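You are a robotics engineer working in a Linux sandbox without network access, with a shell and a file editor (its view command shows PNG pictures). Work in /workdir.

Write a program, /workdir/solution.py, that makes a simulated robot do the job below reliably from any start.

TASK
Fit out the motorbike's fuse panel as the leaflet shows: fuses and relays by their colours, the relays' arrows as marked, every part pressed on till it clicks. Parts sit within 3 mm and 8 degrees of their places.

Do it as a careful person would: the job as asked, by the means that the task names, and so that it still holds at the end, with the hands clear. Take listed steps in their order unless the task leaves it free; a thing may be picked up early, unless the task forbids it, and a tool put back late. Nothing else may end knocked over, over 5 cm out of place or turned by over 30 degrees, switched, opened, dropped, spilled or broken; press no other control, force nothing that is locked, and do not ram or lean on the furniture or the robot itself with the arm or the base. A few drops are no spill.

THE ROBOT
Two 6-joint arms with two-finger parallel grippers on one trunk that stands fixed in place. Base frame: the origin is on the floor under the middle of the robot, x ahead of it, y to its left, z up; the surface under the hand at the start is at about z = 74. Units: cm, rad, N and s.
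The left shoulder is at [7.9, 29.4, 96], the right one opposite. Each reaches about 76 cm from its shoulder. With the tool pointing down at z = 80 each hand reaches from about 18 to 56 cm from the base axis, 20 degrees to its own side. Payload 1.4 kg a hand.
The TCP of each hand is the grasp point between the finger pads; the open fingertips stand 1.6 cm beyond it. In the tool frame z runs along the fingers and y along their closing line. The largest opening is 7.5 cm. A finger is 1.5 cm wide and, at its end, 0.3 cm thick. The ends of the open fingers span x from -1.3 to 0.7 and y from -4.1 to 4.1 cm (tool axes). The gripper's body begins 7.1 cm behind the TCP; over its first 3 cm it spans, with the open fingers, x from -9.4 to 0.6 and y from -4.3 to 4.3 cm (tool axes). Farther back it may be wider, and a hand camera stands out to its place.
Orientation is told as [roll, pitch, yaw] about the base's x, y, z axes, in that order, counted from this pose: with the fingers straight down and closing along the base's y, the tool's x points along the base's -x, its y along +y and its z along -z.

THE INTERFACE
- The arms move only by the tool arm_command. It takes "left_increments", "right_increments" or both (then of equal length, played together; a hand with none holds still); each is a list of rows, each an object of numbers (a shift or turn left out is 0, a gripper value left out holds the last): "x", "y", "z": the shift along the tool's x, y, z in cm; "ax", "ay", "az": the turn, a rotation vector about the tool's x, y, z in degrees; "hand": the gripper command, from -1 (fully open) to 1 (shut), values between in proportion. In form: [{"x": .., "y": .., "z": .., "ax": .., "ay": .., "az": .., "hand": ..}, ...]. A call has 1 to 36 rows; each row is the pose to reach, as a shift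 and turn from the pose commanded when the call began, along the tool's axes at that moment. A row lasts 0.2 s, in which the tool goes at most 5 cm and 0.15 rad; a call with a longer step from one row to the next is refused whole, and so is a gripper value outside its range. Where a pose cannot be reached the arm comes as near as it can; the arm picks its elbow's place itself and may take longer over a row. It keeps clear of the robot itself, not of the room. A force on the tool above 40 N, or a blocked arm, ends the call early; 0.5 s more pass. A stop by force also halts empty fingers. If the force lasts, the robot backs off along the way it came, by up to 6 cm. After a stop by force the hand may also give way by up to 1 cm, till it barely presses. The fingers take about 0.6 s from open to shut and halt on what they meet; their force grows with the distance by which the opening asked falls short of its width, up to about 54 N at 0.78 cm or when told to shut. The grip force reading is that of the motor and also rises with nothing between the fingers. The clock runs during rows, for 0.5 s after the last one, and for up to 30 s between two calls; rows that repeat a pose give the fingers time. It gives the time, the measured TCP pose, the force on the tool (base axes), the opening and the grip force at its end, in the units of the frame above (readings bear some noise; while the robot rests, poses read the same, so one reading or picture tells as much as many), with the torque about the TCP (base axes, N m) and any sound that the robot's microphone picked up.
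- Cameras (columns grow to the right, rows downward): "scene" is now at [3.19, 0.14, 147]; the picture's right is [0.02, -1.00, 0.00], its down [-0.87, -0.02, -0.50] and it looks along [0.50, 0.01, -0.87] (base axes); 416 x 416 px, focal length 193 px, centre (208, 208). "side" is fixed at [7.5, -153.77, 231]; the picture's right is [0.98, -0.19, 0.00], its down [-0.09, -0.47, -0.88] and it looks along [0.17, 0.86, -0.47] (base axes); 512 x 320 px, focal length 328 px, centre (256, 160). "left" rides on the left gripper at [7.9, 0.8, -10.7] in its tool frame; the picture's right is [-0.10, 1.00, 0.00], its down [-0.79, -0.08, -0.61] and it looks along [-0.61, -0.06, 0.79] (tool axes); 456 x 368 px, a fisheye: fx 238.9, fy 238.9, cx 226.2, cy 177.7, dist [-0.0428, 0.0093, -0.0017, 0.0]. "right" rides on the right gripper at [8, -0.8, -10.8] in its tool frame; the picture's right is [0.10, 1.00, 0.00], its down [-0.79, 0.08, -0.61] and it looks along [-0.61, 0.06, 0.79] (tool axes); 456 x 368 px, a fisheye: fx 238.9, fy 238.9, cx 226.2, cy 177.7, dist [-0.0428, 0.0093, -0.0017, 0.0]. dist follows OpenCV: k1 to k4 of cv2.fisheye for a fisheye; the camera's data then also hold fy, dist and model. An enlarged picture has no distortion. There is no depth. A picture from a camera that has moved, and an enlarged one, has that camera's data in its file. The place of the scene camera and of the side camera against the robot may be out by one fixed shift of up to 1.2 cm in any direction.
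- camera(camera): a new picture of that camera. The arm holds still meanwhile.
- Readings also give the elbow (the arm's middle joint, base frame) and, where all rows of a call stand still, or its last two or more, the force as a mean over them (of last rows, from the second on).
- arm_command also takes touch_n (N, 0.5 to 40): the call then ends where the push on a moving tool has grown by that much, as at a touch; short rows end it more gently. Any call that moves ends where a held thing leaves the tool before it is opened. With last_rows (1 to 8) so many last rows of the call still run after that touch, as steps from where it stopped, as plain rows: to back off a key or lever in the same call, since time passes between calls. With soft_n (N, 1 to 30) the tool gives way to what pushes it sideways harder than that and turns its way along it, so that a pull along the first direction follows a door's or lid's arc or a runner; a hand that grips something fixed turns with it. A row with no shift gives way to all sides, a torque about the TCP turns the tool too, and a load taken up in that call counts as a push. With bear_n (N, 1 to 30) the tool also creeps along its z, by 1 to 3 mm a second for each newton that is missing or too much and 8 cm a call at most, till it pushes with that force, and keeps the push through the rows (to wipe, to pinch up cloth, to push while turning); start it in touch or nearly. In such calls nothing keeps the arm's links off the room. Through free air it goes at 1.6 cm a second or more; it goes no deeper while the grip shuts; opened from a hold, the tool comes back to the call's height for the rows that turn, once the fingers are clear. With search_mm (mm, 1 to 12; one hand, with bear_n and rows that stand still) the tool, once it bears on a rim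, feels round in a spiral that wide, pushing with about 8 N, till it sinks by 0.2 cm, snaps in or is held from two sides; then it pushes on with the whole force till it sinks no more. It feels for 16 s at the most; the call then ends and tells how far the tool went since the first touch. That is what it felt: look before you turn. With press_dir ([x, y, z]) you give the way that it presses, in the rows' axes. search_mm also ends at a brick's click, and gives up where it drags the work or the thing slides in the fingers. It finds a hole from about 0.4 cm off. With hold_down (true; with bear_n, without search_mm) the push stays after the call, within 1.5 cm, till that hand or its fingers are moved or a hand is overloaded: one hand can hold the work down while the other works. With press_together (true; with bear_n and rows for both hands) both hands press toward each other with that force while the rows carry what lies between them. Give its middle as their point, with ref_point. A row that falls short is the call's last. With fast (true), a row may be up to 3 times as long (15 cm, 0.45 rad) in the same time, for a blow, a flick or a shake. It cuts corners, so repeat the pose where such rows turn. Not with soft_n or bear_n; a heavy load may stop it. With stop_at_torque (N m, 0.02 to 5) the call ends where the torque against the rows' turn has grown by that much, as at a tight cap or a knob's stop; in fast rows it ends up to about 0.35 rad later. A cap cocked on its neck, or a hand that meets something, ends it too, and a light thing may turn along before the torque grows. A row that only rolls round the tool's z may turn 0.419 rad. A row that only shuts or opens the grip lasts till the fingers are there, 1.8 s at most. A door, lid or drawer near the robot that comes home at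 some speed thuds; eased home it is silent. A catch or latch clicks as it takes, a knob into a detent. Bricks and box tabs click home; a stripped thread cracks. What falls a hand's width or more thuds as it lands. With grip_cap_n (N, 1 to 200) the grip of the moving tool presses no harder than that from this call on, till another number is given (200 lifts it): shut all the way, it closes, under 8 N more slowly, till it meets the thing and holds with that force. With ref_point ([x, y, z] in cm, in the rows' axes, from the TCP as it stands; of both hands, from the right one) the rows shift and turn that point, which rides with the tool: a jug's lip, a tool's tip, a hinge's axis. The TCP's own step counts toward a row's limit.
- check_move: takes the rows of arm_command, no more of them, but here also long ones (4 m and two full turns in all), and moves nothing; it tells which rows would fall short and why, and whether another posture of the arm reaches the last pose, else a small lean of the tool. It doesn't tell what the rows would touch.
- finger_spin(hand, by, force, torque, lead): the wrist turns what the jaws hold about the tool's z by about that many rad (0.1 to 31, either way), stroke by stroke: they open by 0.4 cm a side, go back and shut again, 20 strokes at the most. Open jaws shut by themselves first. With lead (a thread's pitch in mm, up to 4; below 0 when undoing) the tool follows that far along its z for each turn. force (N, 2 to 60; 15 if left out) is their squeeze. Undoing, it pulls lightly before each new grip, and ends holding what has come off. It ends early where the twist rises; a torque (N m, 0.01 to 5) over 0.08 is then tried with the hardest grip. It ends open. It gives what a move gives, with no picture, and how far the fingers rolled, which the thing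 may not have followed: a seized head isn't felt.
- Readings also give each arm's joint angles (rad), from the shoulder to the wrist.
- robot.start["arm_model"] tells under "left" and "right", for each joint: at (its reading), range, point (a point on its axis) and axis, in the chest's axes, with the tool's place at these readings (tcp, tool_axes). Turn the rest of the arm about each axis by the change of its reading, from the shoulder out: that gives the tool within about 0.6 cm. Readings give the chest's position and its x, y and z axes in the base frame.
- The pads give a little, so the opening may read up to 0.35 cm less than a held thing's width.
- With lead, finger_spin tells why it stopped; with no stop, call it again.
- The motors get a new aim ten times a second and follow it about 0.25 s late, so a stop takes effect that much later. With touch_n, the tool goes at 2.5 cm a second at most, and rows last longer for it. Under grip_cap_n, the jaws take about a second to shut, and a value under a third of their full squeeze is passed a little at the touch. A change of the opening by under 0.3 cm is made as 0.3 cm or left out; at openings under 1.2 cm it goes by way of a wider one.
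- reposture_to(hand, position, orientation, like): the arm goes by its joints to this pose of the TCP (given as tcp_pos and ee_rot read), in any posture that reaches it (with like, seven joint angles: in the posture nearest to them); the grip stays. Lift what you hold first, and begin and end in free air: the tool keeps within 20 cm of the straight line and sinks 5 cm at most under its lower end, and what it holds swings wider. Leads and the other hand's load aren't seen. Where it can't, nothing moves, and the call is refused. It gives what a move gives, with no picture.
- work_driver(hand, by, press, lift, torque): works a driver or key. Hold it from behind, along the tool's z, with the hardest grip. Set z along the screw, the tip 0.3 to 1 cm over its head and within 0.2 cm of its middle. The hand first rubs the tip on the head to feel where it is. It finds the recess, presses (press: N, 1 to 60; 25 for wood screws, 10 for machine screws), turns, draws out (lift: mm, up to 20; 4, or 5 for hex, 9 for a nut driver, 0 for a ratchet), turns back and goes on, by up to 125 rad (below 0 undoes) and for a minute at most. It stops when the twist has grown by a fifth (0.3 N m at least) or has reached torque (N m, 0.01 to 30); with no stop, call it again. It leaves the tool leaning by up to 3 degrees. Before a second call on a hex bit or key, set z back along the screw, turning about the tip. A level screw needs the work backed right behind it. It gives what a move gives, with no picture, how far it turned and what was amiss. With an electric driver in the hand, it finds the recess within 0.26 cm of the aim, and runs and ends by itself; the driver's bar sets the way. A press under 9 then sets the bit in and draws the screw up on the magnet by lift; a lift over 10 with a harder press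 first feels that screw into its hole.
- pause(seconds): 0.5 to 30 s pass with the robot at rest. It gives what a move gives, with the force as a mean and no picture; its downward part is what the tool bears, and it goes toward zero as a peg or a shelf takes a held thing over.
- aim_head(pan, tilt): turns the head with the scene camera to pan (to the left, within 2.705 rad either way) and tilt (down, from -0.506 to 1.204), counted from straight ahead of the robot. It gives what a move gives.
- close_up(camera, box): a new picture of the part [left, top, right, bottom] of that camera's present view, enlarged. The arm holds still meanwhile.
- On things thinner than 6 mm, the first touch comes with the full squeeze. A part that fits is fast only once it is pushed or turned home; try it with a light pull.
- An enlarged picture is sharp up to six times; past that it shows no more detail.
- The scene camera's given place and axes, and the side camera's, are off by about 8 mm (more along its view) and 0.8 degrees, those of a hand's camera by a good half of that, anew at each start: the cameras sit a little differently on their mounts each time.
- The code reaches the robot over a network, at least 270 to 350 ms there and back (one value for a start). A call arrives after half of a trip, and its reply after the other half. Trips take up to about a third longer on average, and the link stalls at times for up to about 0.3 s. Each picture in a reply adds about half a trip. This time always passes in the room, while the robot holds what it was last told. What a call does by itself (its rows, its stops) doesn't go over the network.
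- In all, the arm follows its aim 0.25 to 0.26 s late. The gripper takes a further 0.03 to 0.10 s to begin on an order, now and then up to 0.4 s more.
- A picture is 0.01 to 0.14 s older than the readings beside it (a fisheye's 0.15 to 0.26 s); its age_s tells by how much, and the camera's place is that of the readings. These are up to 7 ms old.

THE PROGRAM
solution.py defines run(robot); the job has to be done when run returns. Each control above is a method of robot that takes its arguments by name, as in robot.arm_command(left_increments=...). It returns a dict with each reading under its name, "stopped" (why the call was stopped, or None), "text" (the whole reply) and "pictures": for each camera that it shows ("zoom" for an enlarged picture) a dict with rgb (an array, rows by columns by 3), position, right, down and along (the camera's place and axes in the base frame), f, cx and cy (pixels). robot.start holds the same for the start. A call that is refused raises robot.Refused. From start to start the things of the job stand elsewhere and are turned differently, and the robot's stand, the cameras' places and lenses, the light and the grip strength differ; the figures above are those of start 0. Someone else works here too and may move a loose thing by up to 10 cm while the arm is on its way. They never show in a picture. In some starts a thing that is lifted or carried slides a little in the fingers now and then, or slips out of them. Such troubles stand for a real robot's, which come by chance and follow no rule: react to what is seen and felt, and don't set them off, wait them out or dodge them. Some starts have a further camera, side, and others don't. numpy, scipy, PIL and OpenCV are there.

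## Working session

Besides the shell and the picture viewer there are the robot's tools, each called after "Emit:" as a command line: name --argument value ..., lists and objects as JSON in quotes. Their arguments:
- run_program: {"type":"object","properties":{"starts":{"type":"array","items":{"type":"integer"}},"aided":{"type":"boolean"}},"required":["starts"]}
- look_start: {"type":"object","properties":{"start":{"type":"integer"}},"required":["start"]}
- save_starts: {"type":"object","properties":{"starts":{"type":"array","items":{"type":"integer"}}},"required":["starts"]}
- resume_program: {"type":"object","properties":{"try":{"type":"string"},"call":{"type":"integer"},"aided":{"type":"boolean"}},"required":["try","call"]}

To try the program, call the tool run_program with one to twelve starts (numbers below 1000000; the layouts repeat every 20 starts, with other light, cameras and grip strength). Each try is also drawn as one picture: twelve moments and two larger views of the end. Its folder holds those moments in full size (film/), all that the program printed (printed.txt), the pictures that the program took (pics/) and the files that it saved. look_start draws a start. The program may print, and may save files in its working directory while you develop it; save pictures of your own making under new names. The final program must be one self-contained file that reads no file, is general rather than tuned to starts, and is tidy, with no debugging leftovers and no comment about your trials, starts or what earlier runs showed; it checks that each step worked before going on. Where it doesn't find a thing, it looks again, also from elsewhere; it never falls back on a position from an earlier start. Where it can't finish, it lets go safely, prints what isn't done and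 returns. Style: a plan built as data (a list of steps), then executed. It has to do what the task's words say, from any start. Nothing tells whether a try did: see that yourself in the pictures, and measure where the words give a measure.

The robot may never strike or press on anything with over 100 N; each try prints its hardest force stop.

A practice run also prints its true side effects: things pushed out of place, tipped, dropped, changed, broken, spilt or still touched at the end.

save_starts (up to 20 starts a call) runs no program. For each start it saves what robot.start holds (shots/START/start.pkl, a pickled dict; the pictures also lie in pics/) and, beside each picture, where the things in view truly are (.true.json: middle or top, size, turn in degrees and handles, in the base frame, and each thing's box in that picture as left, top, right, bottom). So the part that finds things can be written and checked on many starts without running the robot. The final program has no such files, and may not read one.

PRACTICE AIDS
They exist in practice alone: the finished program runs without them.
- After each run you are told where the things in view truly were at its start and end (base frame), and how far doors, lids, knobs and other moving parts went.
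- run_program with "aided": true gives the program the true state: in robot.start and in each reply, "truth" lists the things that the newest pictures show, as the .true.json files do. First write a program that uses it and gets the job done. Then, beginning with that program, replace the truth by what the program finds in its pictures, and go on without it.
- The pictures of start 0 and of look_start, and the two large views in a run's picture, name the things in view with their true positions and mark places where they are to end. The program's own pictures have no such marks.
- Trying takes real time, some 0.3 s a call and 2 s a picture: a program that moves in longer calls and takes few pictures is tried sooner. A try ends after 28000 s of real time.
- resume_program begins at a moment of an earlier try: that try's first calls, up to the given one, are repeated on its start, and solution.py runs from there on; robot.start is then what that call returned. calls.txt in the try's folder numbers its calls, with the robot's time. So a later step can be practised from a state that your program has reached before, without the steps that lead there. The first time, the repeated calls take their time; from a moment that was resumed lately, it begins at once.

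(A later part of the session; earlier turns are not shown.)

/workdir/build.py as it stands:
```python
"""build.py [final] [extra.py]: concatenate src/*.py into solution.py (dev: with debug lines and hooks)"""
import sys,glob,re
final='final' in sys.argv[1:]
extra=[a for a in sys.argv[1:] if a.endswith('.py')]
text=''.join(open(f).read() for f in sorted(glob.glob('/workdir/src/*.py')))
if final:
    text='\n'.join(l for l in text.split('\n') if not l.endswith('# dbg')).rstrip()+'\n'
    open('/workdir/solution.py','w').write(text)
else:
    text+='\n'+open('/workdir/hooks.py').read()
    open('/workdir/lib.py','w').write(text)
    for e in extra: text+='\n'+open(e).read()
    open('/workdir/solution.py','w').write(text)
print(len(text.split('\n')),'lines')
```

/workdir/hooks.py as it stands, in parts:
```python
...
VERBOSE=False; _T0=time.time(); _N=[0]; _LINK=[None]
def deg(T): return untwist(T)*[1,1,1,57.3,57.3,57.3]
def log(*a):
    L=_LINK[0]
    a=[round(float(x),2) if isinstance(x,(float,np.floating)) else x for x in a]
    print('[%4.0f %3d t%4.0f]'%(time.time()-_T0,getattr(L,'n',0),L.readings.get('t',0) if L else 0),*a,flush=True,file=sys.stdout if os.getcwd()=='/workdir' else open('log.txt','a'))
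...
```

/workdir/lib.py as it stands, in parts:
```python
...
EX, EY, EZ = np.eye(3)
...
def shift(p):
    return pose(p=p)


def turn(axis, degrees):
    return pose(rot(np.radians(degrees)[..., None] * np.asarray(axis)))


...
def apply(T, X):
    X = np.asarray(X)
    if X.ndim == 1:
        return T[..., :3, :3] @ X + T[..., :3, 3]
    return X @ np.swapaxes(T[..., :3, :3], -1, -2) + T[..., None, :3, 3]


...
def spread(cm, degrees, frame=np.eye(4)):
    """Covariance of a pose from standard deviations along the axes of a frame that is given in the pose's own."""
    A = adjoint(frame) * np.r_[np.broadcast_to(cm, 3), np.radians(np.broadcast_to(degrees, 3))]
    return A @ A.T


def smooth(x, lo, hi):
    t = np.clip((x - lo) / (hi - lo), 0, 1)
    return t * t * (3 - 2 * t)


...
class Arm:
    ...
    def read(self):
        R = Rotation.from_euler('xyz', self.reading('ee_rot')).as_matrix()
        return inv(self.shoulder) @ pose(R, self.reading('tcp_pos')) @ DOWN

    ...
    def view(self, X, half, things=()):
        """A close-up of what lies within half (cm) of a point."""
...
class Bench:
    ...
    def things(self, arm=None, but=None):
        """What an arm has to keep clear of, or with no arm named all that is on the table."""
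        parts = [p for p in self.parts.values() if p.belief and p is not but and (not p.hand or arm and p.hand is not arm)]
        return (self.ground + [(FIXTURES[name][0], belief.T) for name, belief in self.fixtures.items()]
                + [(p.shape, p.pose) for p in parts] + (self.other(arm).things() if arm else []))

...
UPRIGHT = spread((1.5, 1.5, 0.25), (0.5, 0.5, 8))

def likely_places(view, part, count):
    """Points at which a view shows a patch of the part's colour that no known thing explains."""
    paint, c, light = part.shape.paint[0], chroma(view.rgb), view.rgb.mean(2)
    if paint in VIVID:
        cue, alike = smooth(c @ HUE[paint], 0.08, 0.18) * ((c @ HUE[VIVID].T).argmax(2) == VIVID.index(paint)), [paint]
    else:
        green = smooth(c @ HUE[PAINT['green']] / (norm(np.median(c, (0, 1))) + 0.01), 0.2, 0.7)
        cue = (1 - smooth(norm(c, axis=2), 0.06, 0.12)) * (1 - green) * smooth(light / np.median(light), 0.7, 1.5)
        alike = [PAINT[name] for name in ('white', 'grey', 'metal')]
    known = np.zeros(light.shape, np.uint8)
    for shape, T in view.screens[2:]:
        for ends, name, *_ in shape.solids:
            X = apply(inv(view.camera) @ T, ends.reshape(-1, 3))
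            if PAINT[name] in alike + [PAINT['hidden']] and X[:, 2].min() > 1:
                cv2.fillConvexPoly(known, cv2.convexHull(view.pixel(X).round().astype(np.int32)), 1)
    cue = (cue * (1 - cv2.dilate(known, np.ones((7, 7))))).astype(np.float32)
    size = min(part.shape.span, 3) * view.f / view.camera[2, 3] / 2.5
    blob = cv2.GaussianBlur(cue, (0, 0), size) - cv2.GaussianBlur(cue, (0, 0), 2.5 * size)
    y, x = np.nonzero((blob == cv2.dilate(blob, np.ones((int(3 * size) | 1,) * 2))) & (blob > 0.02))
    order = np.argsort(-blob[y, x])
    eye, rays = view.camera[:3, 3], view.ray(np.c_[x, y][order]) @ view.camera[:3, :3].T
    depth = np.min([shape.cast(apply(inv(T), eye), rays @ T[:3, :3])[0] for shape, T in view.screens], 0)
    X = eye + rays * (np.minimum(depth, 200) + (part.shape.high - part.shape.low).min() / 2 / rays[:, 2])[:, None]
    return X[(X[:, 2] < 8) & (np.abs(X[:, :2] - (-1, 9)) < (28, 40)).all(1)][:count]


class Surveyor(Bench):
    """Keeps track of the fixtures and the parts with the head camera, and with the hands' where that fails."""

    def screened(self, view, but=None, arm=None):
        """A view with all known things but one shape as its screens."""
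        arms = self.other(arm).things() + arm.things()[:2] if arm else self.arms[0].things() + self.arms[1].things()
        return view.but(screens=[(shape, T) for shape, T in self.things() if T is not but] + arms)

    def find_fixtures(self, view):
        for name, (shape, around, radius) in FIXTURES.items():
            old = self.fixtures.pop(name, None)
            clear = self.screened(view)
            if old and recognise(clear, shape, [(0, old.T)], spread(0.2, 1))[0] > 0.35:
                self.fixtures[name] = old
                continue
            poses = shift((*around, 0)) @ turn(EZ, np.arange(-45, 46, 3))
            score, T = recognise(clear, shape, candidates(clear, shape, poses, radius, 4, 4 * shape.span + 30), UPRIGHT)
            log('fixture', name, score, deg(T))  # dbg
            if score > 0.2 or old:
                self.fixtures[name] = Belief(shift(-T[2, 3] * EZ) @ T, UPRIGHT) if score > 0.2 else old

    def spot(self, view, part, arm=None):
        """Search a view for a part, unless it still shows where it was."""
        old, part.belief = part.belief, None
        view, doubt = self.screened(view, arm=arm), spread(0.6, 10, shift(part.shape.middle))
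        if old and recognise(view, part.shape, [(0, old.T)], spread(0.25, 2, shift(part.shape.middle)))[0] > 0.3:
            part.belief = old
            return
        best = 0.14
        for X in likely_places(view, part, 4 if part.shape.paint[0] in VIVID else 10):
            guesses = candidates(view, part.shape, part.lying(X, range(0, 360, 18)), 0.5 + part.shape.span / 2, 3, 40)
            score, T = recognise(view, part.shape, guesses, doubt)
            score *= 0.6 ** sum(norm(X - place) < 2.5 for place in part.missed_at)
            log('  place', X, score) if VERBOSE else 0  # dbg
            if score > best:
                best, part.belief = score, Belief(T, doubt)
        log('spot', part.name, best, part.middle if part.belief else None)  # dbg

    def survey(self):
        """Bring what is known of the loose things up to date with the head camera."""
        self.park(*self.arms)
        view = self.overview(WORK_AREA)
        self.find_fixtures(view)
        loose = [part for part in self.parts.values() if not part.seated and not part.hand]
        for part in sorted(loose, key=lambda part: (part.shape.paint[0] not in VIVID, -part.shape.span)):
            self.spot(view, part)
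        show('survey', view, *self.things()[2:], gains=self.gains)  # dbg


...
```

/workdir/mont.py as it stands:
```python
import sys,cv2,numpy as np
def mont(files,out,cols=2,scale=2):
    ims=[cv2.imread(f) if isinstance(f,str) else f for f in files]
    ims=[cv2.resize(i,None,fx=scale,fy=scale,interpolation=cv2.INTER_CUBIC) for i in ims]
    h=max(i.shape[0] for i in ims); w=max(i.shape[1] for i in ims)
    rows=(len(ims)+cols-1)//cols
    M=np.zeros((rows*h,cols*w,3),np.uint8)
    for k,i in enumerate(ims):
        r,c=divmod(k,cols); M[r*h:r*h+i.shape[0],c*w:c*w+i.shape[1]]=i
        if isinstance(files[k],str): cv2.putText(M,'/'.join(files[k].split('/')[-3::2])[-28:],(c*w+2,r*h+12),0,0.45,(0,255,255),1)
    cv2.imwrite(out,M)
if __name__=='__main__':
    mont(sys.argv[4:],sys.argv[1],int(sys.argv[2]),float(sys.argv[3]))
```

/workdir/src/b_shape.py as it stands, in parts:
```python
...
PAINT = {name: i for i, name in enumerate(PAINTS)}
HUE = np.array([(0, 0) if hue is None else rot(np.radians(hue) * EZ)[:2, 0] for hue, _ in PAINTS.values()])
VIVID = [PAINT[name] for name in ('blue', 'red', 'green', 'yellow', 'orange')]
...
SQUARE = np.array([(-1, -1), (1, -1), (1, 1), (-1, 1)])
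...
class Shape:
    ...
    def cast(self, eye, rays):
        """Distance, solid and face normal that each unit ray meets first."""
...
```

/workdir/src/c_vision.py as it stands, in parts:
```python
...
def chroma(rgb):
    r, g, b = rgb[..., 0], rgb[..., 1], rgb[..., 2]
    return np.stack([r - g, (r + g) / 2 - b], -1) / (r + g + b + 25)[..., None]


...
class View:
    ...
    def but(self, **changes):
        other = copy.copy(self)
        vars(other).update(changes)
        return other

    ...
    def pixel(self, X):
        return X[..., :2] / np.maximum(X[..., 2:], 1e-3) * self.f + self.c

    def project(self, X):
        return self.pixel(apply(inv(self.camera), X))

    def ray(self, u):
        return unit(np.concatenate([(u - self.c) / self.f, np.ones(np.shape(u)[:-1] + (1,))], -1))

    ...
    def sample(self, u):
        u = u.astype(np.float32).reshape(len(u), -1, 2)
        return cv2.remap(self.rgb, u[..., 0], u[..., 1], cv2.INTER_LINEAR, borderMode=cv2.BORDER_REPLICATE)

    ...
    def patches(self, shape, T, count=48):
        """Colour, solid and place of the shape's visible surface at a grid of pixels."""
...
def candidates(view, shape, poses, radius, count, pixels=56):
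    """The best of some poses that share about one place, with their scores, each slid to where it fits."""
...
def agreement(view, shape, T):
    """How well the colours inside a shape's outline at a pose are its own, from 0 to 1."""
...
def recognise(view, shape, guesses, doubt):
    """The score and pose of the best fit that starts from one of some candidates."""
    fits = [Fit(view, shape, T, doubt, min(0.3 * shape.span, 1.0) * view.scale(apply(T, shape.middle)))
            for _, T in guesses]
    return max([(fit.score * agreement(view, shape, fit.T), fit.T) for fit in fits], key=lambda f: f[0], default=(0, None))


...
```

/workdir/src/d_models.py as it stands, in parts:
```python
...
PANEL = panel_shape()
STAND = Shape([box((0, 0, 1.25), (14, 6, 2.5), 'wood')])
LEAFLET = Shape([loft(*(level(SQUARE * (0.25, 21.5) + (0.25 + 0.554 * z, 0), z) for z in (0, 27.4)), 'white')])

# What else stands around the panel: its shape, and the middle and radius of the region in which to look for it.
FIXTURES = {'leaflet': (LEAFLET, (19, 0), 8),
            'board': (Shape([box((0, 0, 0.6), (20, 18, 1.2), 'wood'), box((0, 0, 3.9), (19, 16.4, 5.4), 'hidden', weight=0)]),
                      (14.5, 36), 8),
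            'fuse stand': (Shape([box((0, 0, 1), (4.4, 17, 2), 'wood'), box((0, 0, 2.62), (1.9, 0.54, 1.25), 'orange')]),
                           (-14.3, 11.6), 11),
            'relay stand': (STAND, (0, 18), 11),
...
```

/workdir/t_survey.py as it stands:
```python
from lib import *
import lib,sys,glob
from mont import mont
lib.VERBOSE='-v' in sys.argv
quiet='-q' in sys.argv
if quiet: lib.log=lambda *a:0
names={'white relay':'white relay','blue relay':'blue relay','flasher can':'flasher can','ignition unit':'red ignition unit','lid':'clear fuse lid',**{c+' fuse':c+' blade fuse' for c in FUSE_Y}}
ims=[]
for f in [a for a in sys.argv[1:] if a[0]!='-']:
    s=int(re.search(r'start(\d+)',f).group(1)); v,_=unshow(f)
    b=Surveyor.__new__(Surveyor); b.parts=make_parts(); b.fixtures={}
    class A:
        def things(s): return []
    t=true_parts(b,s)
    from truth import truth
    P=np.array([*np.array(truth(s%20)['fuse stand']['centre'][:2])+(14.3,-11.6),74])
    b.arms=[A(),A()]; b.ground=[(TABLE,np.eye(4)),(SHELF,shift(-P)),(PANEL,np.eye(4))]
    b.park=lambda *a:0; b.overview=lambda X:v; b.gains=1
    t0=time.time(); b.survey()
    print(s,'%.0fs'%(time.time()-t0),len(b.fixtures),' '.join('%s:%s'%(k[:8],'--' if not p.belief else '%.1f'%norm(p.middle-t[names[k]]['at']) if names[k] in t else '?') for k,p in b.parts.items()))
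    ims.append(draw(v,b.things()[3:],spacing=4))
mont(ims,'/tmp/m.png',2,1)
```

View /tmp/m.png

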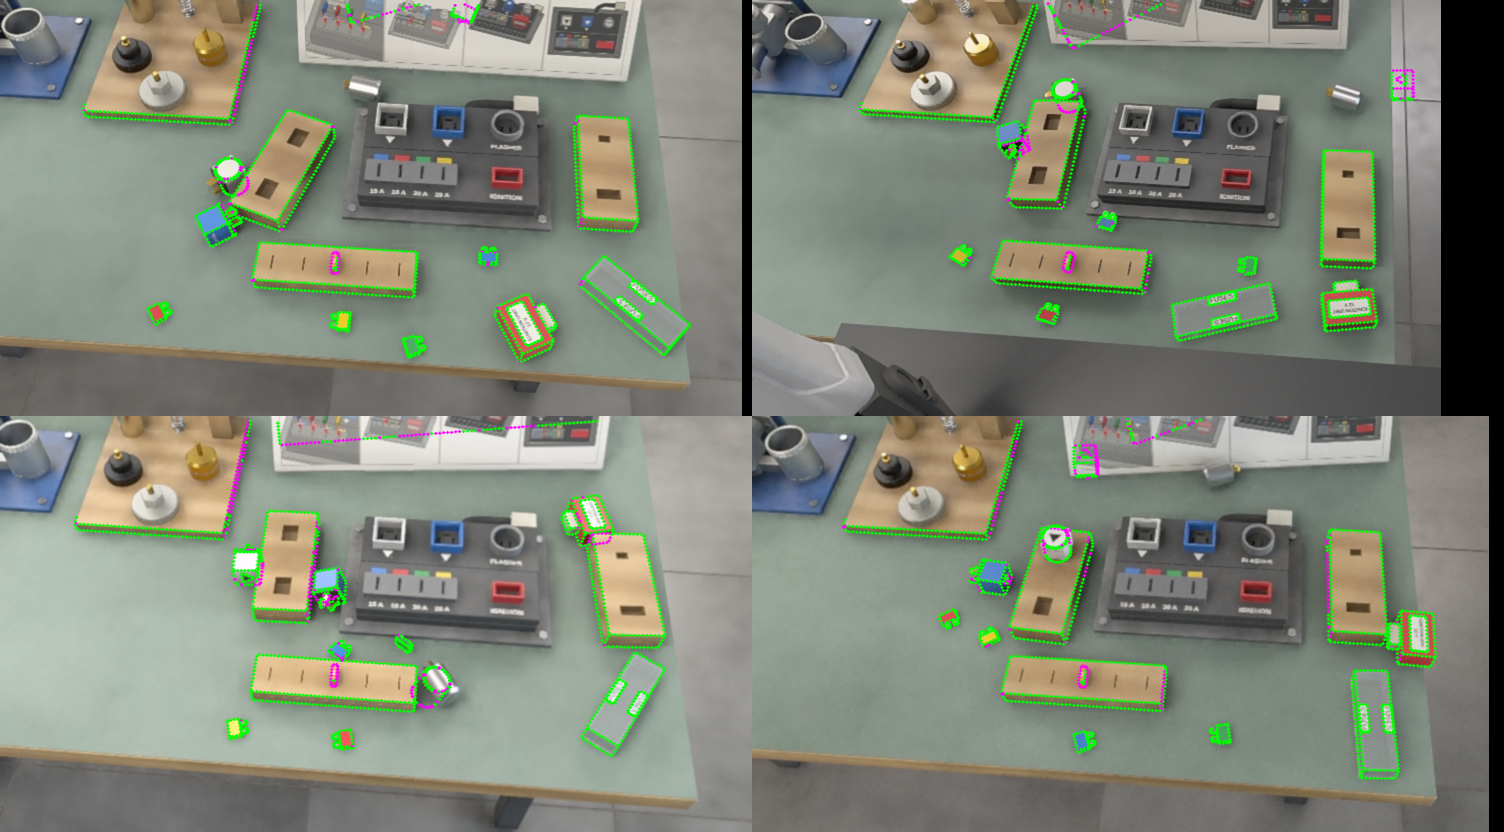

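```bash
cd /workdir && cat > ed.py <<'E'
def sub(p,a,b,n=1):
    p='/workdir/'+(p if '.' in p else [f for f in ('src/'+x for x in __import__('os').listdir('/workdir/src')) if f.startswith('src/'+p+'_')][0])
    s=open(p).read(); assert s.count(a)>=1,(p,a); open(p,'w').write(s.replace(a,b) if n==0 else s.replace(a,b,n))
def between(p,a,b,new):
    p='/workdir/'+(p if '.' in p else [f for f in ('src/'+x for x in __import__('os').listdir('/workdir/src')) if f.startswith('src/'+p+'_')][0])
    s=open(p).read(); i=s.index(a); j=s.index(b,i) if b else len(s); open(p,'w').write(s[:i]+new+s[j:])
E
python3 - <<'E'
from ed import *
sub('d',"for z in (0, 27.4)), 'white')])","for z in (0, 27.4)), 'hidden')])")
sub('d',"""FIXTURES = {'leaflet': (LEAFLET, (19, 0), 8),
            'board'""","""FIXTURES = {'board'""")
sub('g',"[(FIXTURES[name][0], belief.T) for name, belief in self.fixtures.items()]","list(self.fixtures.values())")
sub('h','''def likely_places(''','''def greenness(rgb):
    """How much colours look like the table's, which is taken to be the commonest."""
    c = chroma(rgb)
    return smooth(c @ HUE[PAINT['green']] / (norm(np.median(c, (0, 1))) + 0.01), 0.2, 0.7)


def find_leaflet(view):
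    """The leaflet's pose, by the line along which its white foot meets the table."""
    light = view.rgb.mean(2) / np.median(view.rgb)
    green = greenness(view.rgb)
    cues = view.but(rgb=np.dstack([green, (1 - green) * smooth(light, 0.9, 1.3)]).astype(np.float32))
    poses = (shift(np.arange(9, 30, 0.15)[:, None, None] * EX) @ turn(EZ, np.arange(-30, 30, 0.7))).reshape(-1, 4, 4)
    along = np.arange(-32, 32.5, 0.5)
    table, paper = (cues.sample(view.project(apply(poses, along[:, None] * EY + offset))) for offset in (-0.4 * EX, 0.4 * EZ))
    foot = (table[..., 0] - table[..., 1]).clip(0) * paper[..., 1]
    best = foot.sum(1).argmax()
    sums = np.convolve(foot[best], np.ones(int(4 * LEAFLET.high[1])), 'same')
    log('leaflet', sums.max(), deg(poses[best]), along[sums.argmax()])  # dbg
    return poses[best] @ shift(along[sums.argmax()] * EY)


def likely_places(''')
sub('h','''        green = smooth(c @ HUE[PAINT['green']] / (norm(np.median(c, (0, 1))) + 0.01), 0.2, 0.7)
        cue = (1 - smooth(norm(c, axis=2), 0.06, 0.12)) * (1 - green) * smooth(light / np.median(light), 0.7, 1.5)
''','''        cue = (1 - smooth(norm(c, axis=2), 0.06, 0.12)) * (1 - greenness(view.rgb))
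        cue *= smooth(light / np.median(light), 0.5, 1.5)
''')
between('h','    def find_fixtures','    def spot','''    def find_fixtures(self, view):
        self.fixtures['leaflet'] = LEAFLET, find_leaflet(view)
        for name, (shape, around, radius) in FIXTURES.items():
            old = self.fixtures.pop(name, None)
            clear = self.screened(view)
            if not old or recognise(clear, shape, [(0, old[1])], spread(0.1, 0.5))[0] < 0.35:
                poses = shift((*around, 0)) @ turn(EZ, np.arange(-45, 46, 3))
                score, T = recognise(clear, shape, candidates(clear, shape, poses, radius, 4, 4 * shape.span + 30), UPRIGHT)
                log('fixture', name, score, deg(T))  # dbg
                old = (shape, shift(-T[2, 3] * EZ) @ T) if score > 0.2 else old
            if old:
                self.fixtures[name] = old

''')
sub('h','''    def screened(self, view, but=None, arm=None):
        """A view with all known things but one shape as its screens."""''','''    def screened(self, view, arm=None):
        """A view of the head or of an arm, with all known things as its screens."""''')
sub('h',"[(shape, T) for shape, T in self.things() if T is not but] + arms","self.things() + arms")
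sub('h',"log('  place', X, score) if VERBOSE else 0  # dbg","log('  place', part.name, X, score, agreement(view, part.shape, T), T[:3, 2]) if VERBOSE and score > .3 else 0  # dbg")
sub('h',"for part in sorted(loose, key=lambda part: (part.shape.paint[0] not in VIVID, -part.shape.span)):","for part in sorted(loose, key=lambda part: (part.shape.paint[0] not in VIVID, part.name == 'flasher can', -part.shape.span)):")
E
python3 build.py; python3 t_survey.py -v runs/009_start{0,1,6,12}/d002_survey.pkl | grep -E "leafl|relay:|re:|white|flasher can" | cut -c16-150
```

```text
1566 lines
] leaflet 84.08 [14.85  0.    0.    0.    0.    0.1 ] -1.0
]   place white relay [-3.02 25.38  1.43] 0.68 0.82 [ 0.69 -0.72  0.05]
]   place white relay [10.52 11.1   1.43] 0.38 0.72 [-0.09 -0.    1.  ]
] spot white relay 0.68 [-4.25 25.38  1.43]
]   place flasher can [10.46 11.09  1.5 ] 0.58 0.93 [-0.12 -0.99 -0.05]
]   place flasher can [-28.17 -16.37   1.5 ] 0.52 1.0 [-1.    0.04 -0.07]
]   place flasher can [-25.71 -29.53   1.5 ] 0.4 1.0 [ 0.99 -0.11  0.03]
]   place flasher can [-6.6  -6.07  4.92] 0.39 0.93 [-1.   -0.08  0.05]
]   place flasher can [-6.63 10.54  2.1 ] 0.54 1.0 [ 0.06 -0.11  0.99]
]   place flasher can [-0.18 10.95  2.1 ] 0.38 0.96 [-0.4  -0.92  0.01]
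]   place flasher can [ 0.12 -6.46  4.92] 0.7 0.85 [ 0.04 -0.   -1.  ]
] spot flasher can 0.7 [ 2.47 -6.21  4.93]
e:0.4 blue rel:0.5 yellow f:0.3 green fu:0.2 red fuse:0.4 blue fus:0.2 flasher :19.7 ignition:0.2 lid:0.2
] leaflet 83.97 [18.9  0.   0.   0.   0.   2.9] 2.0
]   place white relay [ 9.39 18.38  1.43] 0.63 0.77 [ 0.39 -0.91 -0.16]
]   place white relay [ 15.49 -27.21   1.43] 0.43 0.71 [-0.05  0.15  0.99]
]   place white relay [-6.65 10.4   2.03] 0.33 0.59 [-0.07 -0.1   0.99]
] spot white relay 0.63 [ 8.23 18.72  1.31]
]   place flasher can [ 11.08 -18.91   1.5 ] 0.61 0.98 [-0.28 -0.96 -0.07]
]   place flasher can [  2.35 -27.29   1.5 ] 0.32 0.84 [-0.17  0.98  0.05]
]   place flasher can [-6.54 10.28  2.1 ] 0.59 1.0 [0.06 0.03 1.  ]
]   place flasher can [ 1.42 10.47  2.1 ] 0.57 1.0 [-0.02  0.03  1.  ]
]   place flasher can [-6.48 -6.3   4.92] 0.32 0.68 [-0.99 -0.08 -0.06]
]   place flasher can [-0.01 -6.97  4.92] 0.8 1.0 [-0.03 -0.12  0.99]
] spot flasher can 0.8 [ 2.13 -6.43  4.93]
e:0.5 blue rel:0.5 yellow f:0.4 green fu:0.2 red fuse:0.3 blue fus:0.4 flasher :15.5 ignition:0.2 lid:0.2
] leaflet 84.07 [18.   0.   0.   0.   0.   5.7] 1.5
]   place white relay [ 0.03 23.37  1.43] 0.62 0.8 [-1.   -0.06  0.01]
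]   place white relay [-13.58   0.54   1.43] 0.41 0.73 [-0.14 -0.04  0.99]
]   place white relay [ -7.31 -10.61   2.03] 0.33 0.73 [-0.19 -0.    0.98]
]   place white relay [-0.27 -6.83  4.85] 0.35 0.58 [-0.24  0.18  0.95]
] spot white relay 0.62 [-0.   23.03  1.3 ]
]   place flasher can [-13.62   0.54   1.5 ] 0.46 0.86 [ 0.02  0.02 -1.  ]
]   place flasher can [ -1.67 -26.68   1.5 ] 0.32 1.0 [-0.05  0.07  1.  ]
]   place flasher can [-28.61 -13.35   1.5 ] 0.51 1.0 [-1.    0.03 -0.05]
]   place flasher can [ 1.89 10.87  2.1 ] 0.31 0.83 [ 0.16  0.99 -0.07]
]   place flasher can [-0.33 -6.82  4.92] 0.68 0.86 [ 0.01  0.03 -1.  ]
]   place flasher can [ -7.23 -10.6    2.1 ] 0.35 0.83 [ 0.1  -0.05 -0.99]
]   place flasher can [-27.69 -24.54   1.5 ] 0.42 0.91 [ 0.99 -0.02  0.16]
]   place flasher can [-6.74 -6.05  4.92] 0.38 0.86 [ 0.08 -0.99 -0.08]
] spot flasher can 0.68 [ 2.32 -6.06  4.99]
e:0.4 blue rel:0.4 yellow f:0.3 green fu:0.7 red fuse:0.2 blue fus:0.2 flasher :17.5 ignition:0.3 lid:0.6
] leaflet 73.27 [17.7  0.   0.   0.   0.   7.8] -2.5
]   place white relay [ 1.68 17.11  3.93] 0.66 0.8 [-0.07 -0.02  1.  ]
] spot white relay 0.66 [ 1.27 16.91  3.77]
]   place flasher can [-28.15 -18.37   1.5 ] 0.46 0.99 [-1.    0.05 -0.05]
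]   place flasher can [-6.93 10.49  2.1 ] 0.52 1.0 [ 0.08 -0.1   0.99]
]   place flasher can [-6.61 -6.29  4.92] 0.46 0.95 [-1.   -0.02  0.08]
]   place flasher can [ 0.68 10.81  2.1 ] 0.62 1.0 [0.07 1.   0.07]
] spot flasher can 0.62 [0.96 8.96 2.07]
re:0.7 blue rel:0.5 yellow f:0.4 green fu:0.2 red fuse:0.4 blue fus:0.3 flasher :18.4 ignition:0.2 lid:0.5
```

```bash
cd /workdir && python3 - <<'E'
from ed import *
between('h','def greenness','def find_leaflet','''def greenness(rgb):
    """How much colours look like the table's."""
    return smooth(chroma(rgb) @ HUE[PAINT['green']], 0.012, 0.035)


''')
between('h','def likely_places','class Surveyor','''def unexplained(view, paint):
    """A view of how much each pixel looks like a paint where no known thing would."""
    c, light = chroma(view.rgb), view.rgb.mean(2)
    if paint in VIVID:
        cue, alike = smooth(c @ HUE[paint], 0.08, 0.18) * ((c @ HUE[VIVID].T).argmax(2) == VIVID.index(paint)), [paint]
    else:
        green, table = greenness(view.rgb), np.zeros(light.shape, np.uint8)
        surely = cv2.erode((green > 0.9).astype(np.uint8), np.ones((9, 9)))
        cv2.fillConvexPoly(table, cv2.convexHull(cv2.findNonZero(surely)) if surely.any() else view.size * (SQUARE > 0), 1)
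        cue = table * (1 - green) * (1 - smooth(norm(c, axis=2), 0.06, 0.12)) * smooth(light / np.median(light), 0.3, 1.3)
        alike = [PAINT[name] for name in ('white', 'grey', 'metal')]
    known = np.zeros(light.shape, np.uint8)
    for shape, T in view.screens[2:]:
        for ends, name, *_ in shape.solids:
            X = apply(inv(view.camera) @ T, ends.reshape(-1, 3))
            if X[:, 2].min() > 1 and (PAINT[name] in alike or name == 'hidden' and shape is not PANEL):
                cv2.fillConvexPoly(known, cv2.convexHull(view.pixel(X).round().astype(np.int32)), 2)
            elif shape is PANEL and name == 'dark' and paint not in VIVID:
                cv2.fillConvexPoly(known, cv2.convexHull(view.pixel(X).round().astype(np.int32)), 1)
    known = cv2.dilate(known, np.ones((5, 5)))
    cue *= np.choose(known, [1, smooth(light / np.median(light), 0.9, 1.3), 0])
    return view.but(rgb=np.dstack([cue] * 3).astype(np.float32))


def likely_places(cues, shape, count):
    """The points at which the strongest patches of a shape's size would lie."""
    size = min(shape.span, 3) * cues.f / cues.camera[2, 3] / 2.5
    blob = cv2.GaussianBlur(cues.rgb[..., 0], (0, 0), size)
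    y, x = np.nonzero((blob == cv2.dilate(blob, np.ones((int(3 * size) | 1,) * 2))) & (blob > 0.04))
    eye, rays = cues.camera[:3, 3], cues.ray(np.c_[x, y][np.argsort(-blob[y, x])]) @ cues.camera[:3, :3].T
    depth = np.min([thing.cast(apply(inv(T), eye), rays @ T[:3, :3])[0] for thing, T in cues.screens], 0)
    X = eye + rays * (np.minimum(depth, 200) + (shape.high - shape.low).min() / 2 / rays[:, 2])[:, None]
    return X[(X[:, 2] < 8) & (np.abs(X[:, :2] - (-1, 9)) < (28, 40)).all(1)][:count]


''')
sub('h',"""        best = 0.14
        for X in likely_places(view, part, 4 if part.shape.paint[0] in VIVID else 10):""","""        best, cues = 0.1, unexplained(view, part.shape.paint[0])
        for X in likely_places(cues, part.shape, 5):""")
sub('h',"""            score *= 0.6 ** sum(norm(X - place) < 2.5 for place in part.missed_at)
""","""            cover = cues.patches(part.shape, T)[0].mean() if score else 0
            score *= smooth(cover, 0, 0.4) * 0.6 ** sum(norm(X - place) < 2.5 for place in part.missed_at)
""")
sub('h',"X, score, agreement(view, part.shape, T), T[:3, 2]) if VERBOSE and score > .3","X, score, cover, T[:3, 2]) if VERBOSE and score > .05")
sub('h',"    return view.but(rgb=np.dstack","    cv2.imwrite('/tmp/cue%d.png' % paint, 255 * cue) if VERBOSE else 0  # dbg\n    return view.but(rgb=np.dstack")
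sub('t_survey.py',"    ims.append(","    c=chroma(v.rgb); print('table',np.median(c,(0,1))*100)\n    ims.append(")
E
python3 build.py; python3 t_survey.py -v runs/009_start{0,1,6,12}/d002_survey.pkl | grep -E "table|re:|place (white|flasher can|lid)" | cut -c1-150
```

```text
1576 lines
[   6   0 t   0]   place lid [-16.15 -20.09   1.2 ] 0.91 0.66 [-0.03  0.04  1.  ]
[   6   0 t   0]   place lid [-2.88 25.46  1.2 ] 0.28 0.22 [0.19 0.08 0.98]
[   7   0 t   0]   place lid [10.71 11.13  1.2 ] 0.18 0.14 [-0.29  0.23  0.93]
[   8   0 t   0]   place white relay [-3.02 25.38  1.43] 0.68 0.56 [ 0.69 -0.72  0.05]
[   8   0 t   0]   place white relay [10.52 11.1   1.43] 0.38 0.46 [-0.09 -0.    1.  ]
[  11   0 t   0]   place flasher can [10.46 11.09  1.5 ] 0.58 0.61 [-0.12 -0.99 -0.05]
[  11   0 t   0]   place flasher can [-6.59 -6.17  4.92] 0.06 0.1 [-1.   -0.07  0.06]
0 12s 5 white re:0.4 blue rel:0.5 yellow f:0.3 green fu:0.2 red fuse:0.4 blue fus:0.2 flasher :0.5 ignition:0.2 lid:0.2
table [0.  1.8]
[  19   0 t   0]   place lid [-18.27  -6.43   1.2 ] 0.91 0.79 [-0.09  0.01  1.  ]
[  19   0 t   0]   place lid [ 11.3  -19.19   1.2 ] 0.2 0.16 [ 0.55 -0.06  0.84]
[  20   0 t   0]   place white relay [ 9.39 18.38  1.43] 0.63 0.71 [ 0.39 -0.91 -0.16]
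[  21   0 t   0]   place white relay [ 11.15 -19.18   1.43] 0.26 0.45 [-0.92  0.37  0.13]
[  23   0 t   0]   place flasher can [ 11.1  -19.17   1.5 ] 0.62 0.58 [-0.23 -0.97 -0.08]
[  24   0 t   0]   place flasher can [-6.34 -6.51  4.92] 0.06 0.11 [-1.   -0.07 -0.06]
1 13s 5 white re:0.5 blue rel:0.5 yellow f:0.4 green fu:0.2 red fuse:0.3 blue fus:0.4 flasher :0.4 ignition:0.2 lid:0.2
table [-1.08  1.56]
[  32   0 t   0]   place lid [-13.97 -18.99   1.2 ] 0.86 0.76 [0.01 0.01 1.  ]
[  33   0 t   0]   place lid [ 0.05 23.4   1.2 ] 0.28 0.22 [-0.12 -0.03  0.99]
[  33   0 t   0]   place lid [-13.46   0.52   1.2 ] 0.25 0.18 [ 0.15 -0.33  0.93]
[  34   0 t   0]   place white relay [-0.11 23.34  1.43] 0.63 0.74 [-1.   -0.06  0.04]
[  34   0 t   0]   place white relay [-13.58   0.54   1.43] 0.41 0.59 [-0.14 -0.04  0.99]
[  37   0 t   0]   place flasher can [-13.62   0.54   1.5 ] 0.46 0.63 [ 0.02  0.02 -1.  ]
[  38   0 t   0]   place flasher can [-6.61 -6.05  4.92] 0.07 0.1 [-0.03 -0.07  1.  ]
6 14s 5 white re:0.5 blue rel:0.4 yellow f:0.3 green fu:0.7 red fuse:0.2 blue fus:0.2 flasher :0.5 ignition:0.2 lid:0.6
table [-0.81  1.46]
[  46   0 t   0]   place lid [-16.57 -19.38   1.2 ] 0.9 0.71 [0.01 0.06 1.  ]
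[  46   0 t   0]   place lid [ 1.7  17.04  3.7 ] 0.38 0.28 [0.21 0.05 0.98]
[  47   0 t   0]   place white relay [ 1.54 16.97  3.93] 0.67 0.9 [-0.07 -0.03  1.  ]
[  48   0 t   0]   place white relay [15.27 -1.01  1.43] 0.1 0.15 [-0.07  0.14  0.99]
[  50   0 t   0]   place flasher can [15.21 -1.02  1.5 ] 0.3 0.21 [-0.11  0.99  0.06]
[  51   0 t   0]   place flasher can [-6.48 -6.29  4.92] 0.08 0.11 [-1.    0.    0.08]
12 13s 5 white re:0.7 blue rel:0.5 yellow f:0.4 green fu:0.2 red fuse:0.4 blue fus:0.3 flasher :0.4 ignition:0.2 lid:0.4
table [-1.47  1.94][ WARN:0@1.705] global loadsave.cpp:1063 imwrite_ Unsupported depth image for selected encoder is fallbacked to CV_8U.
```

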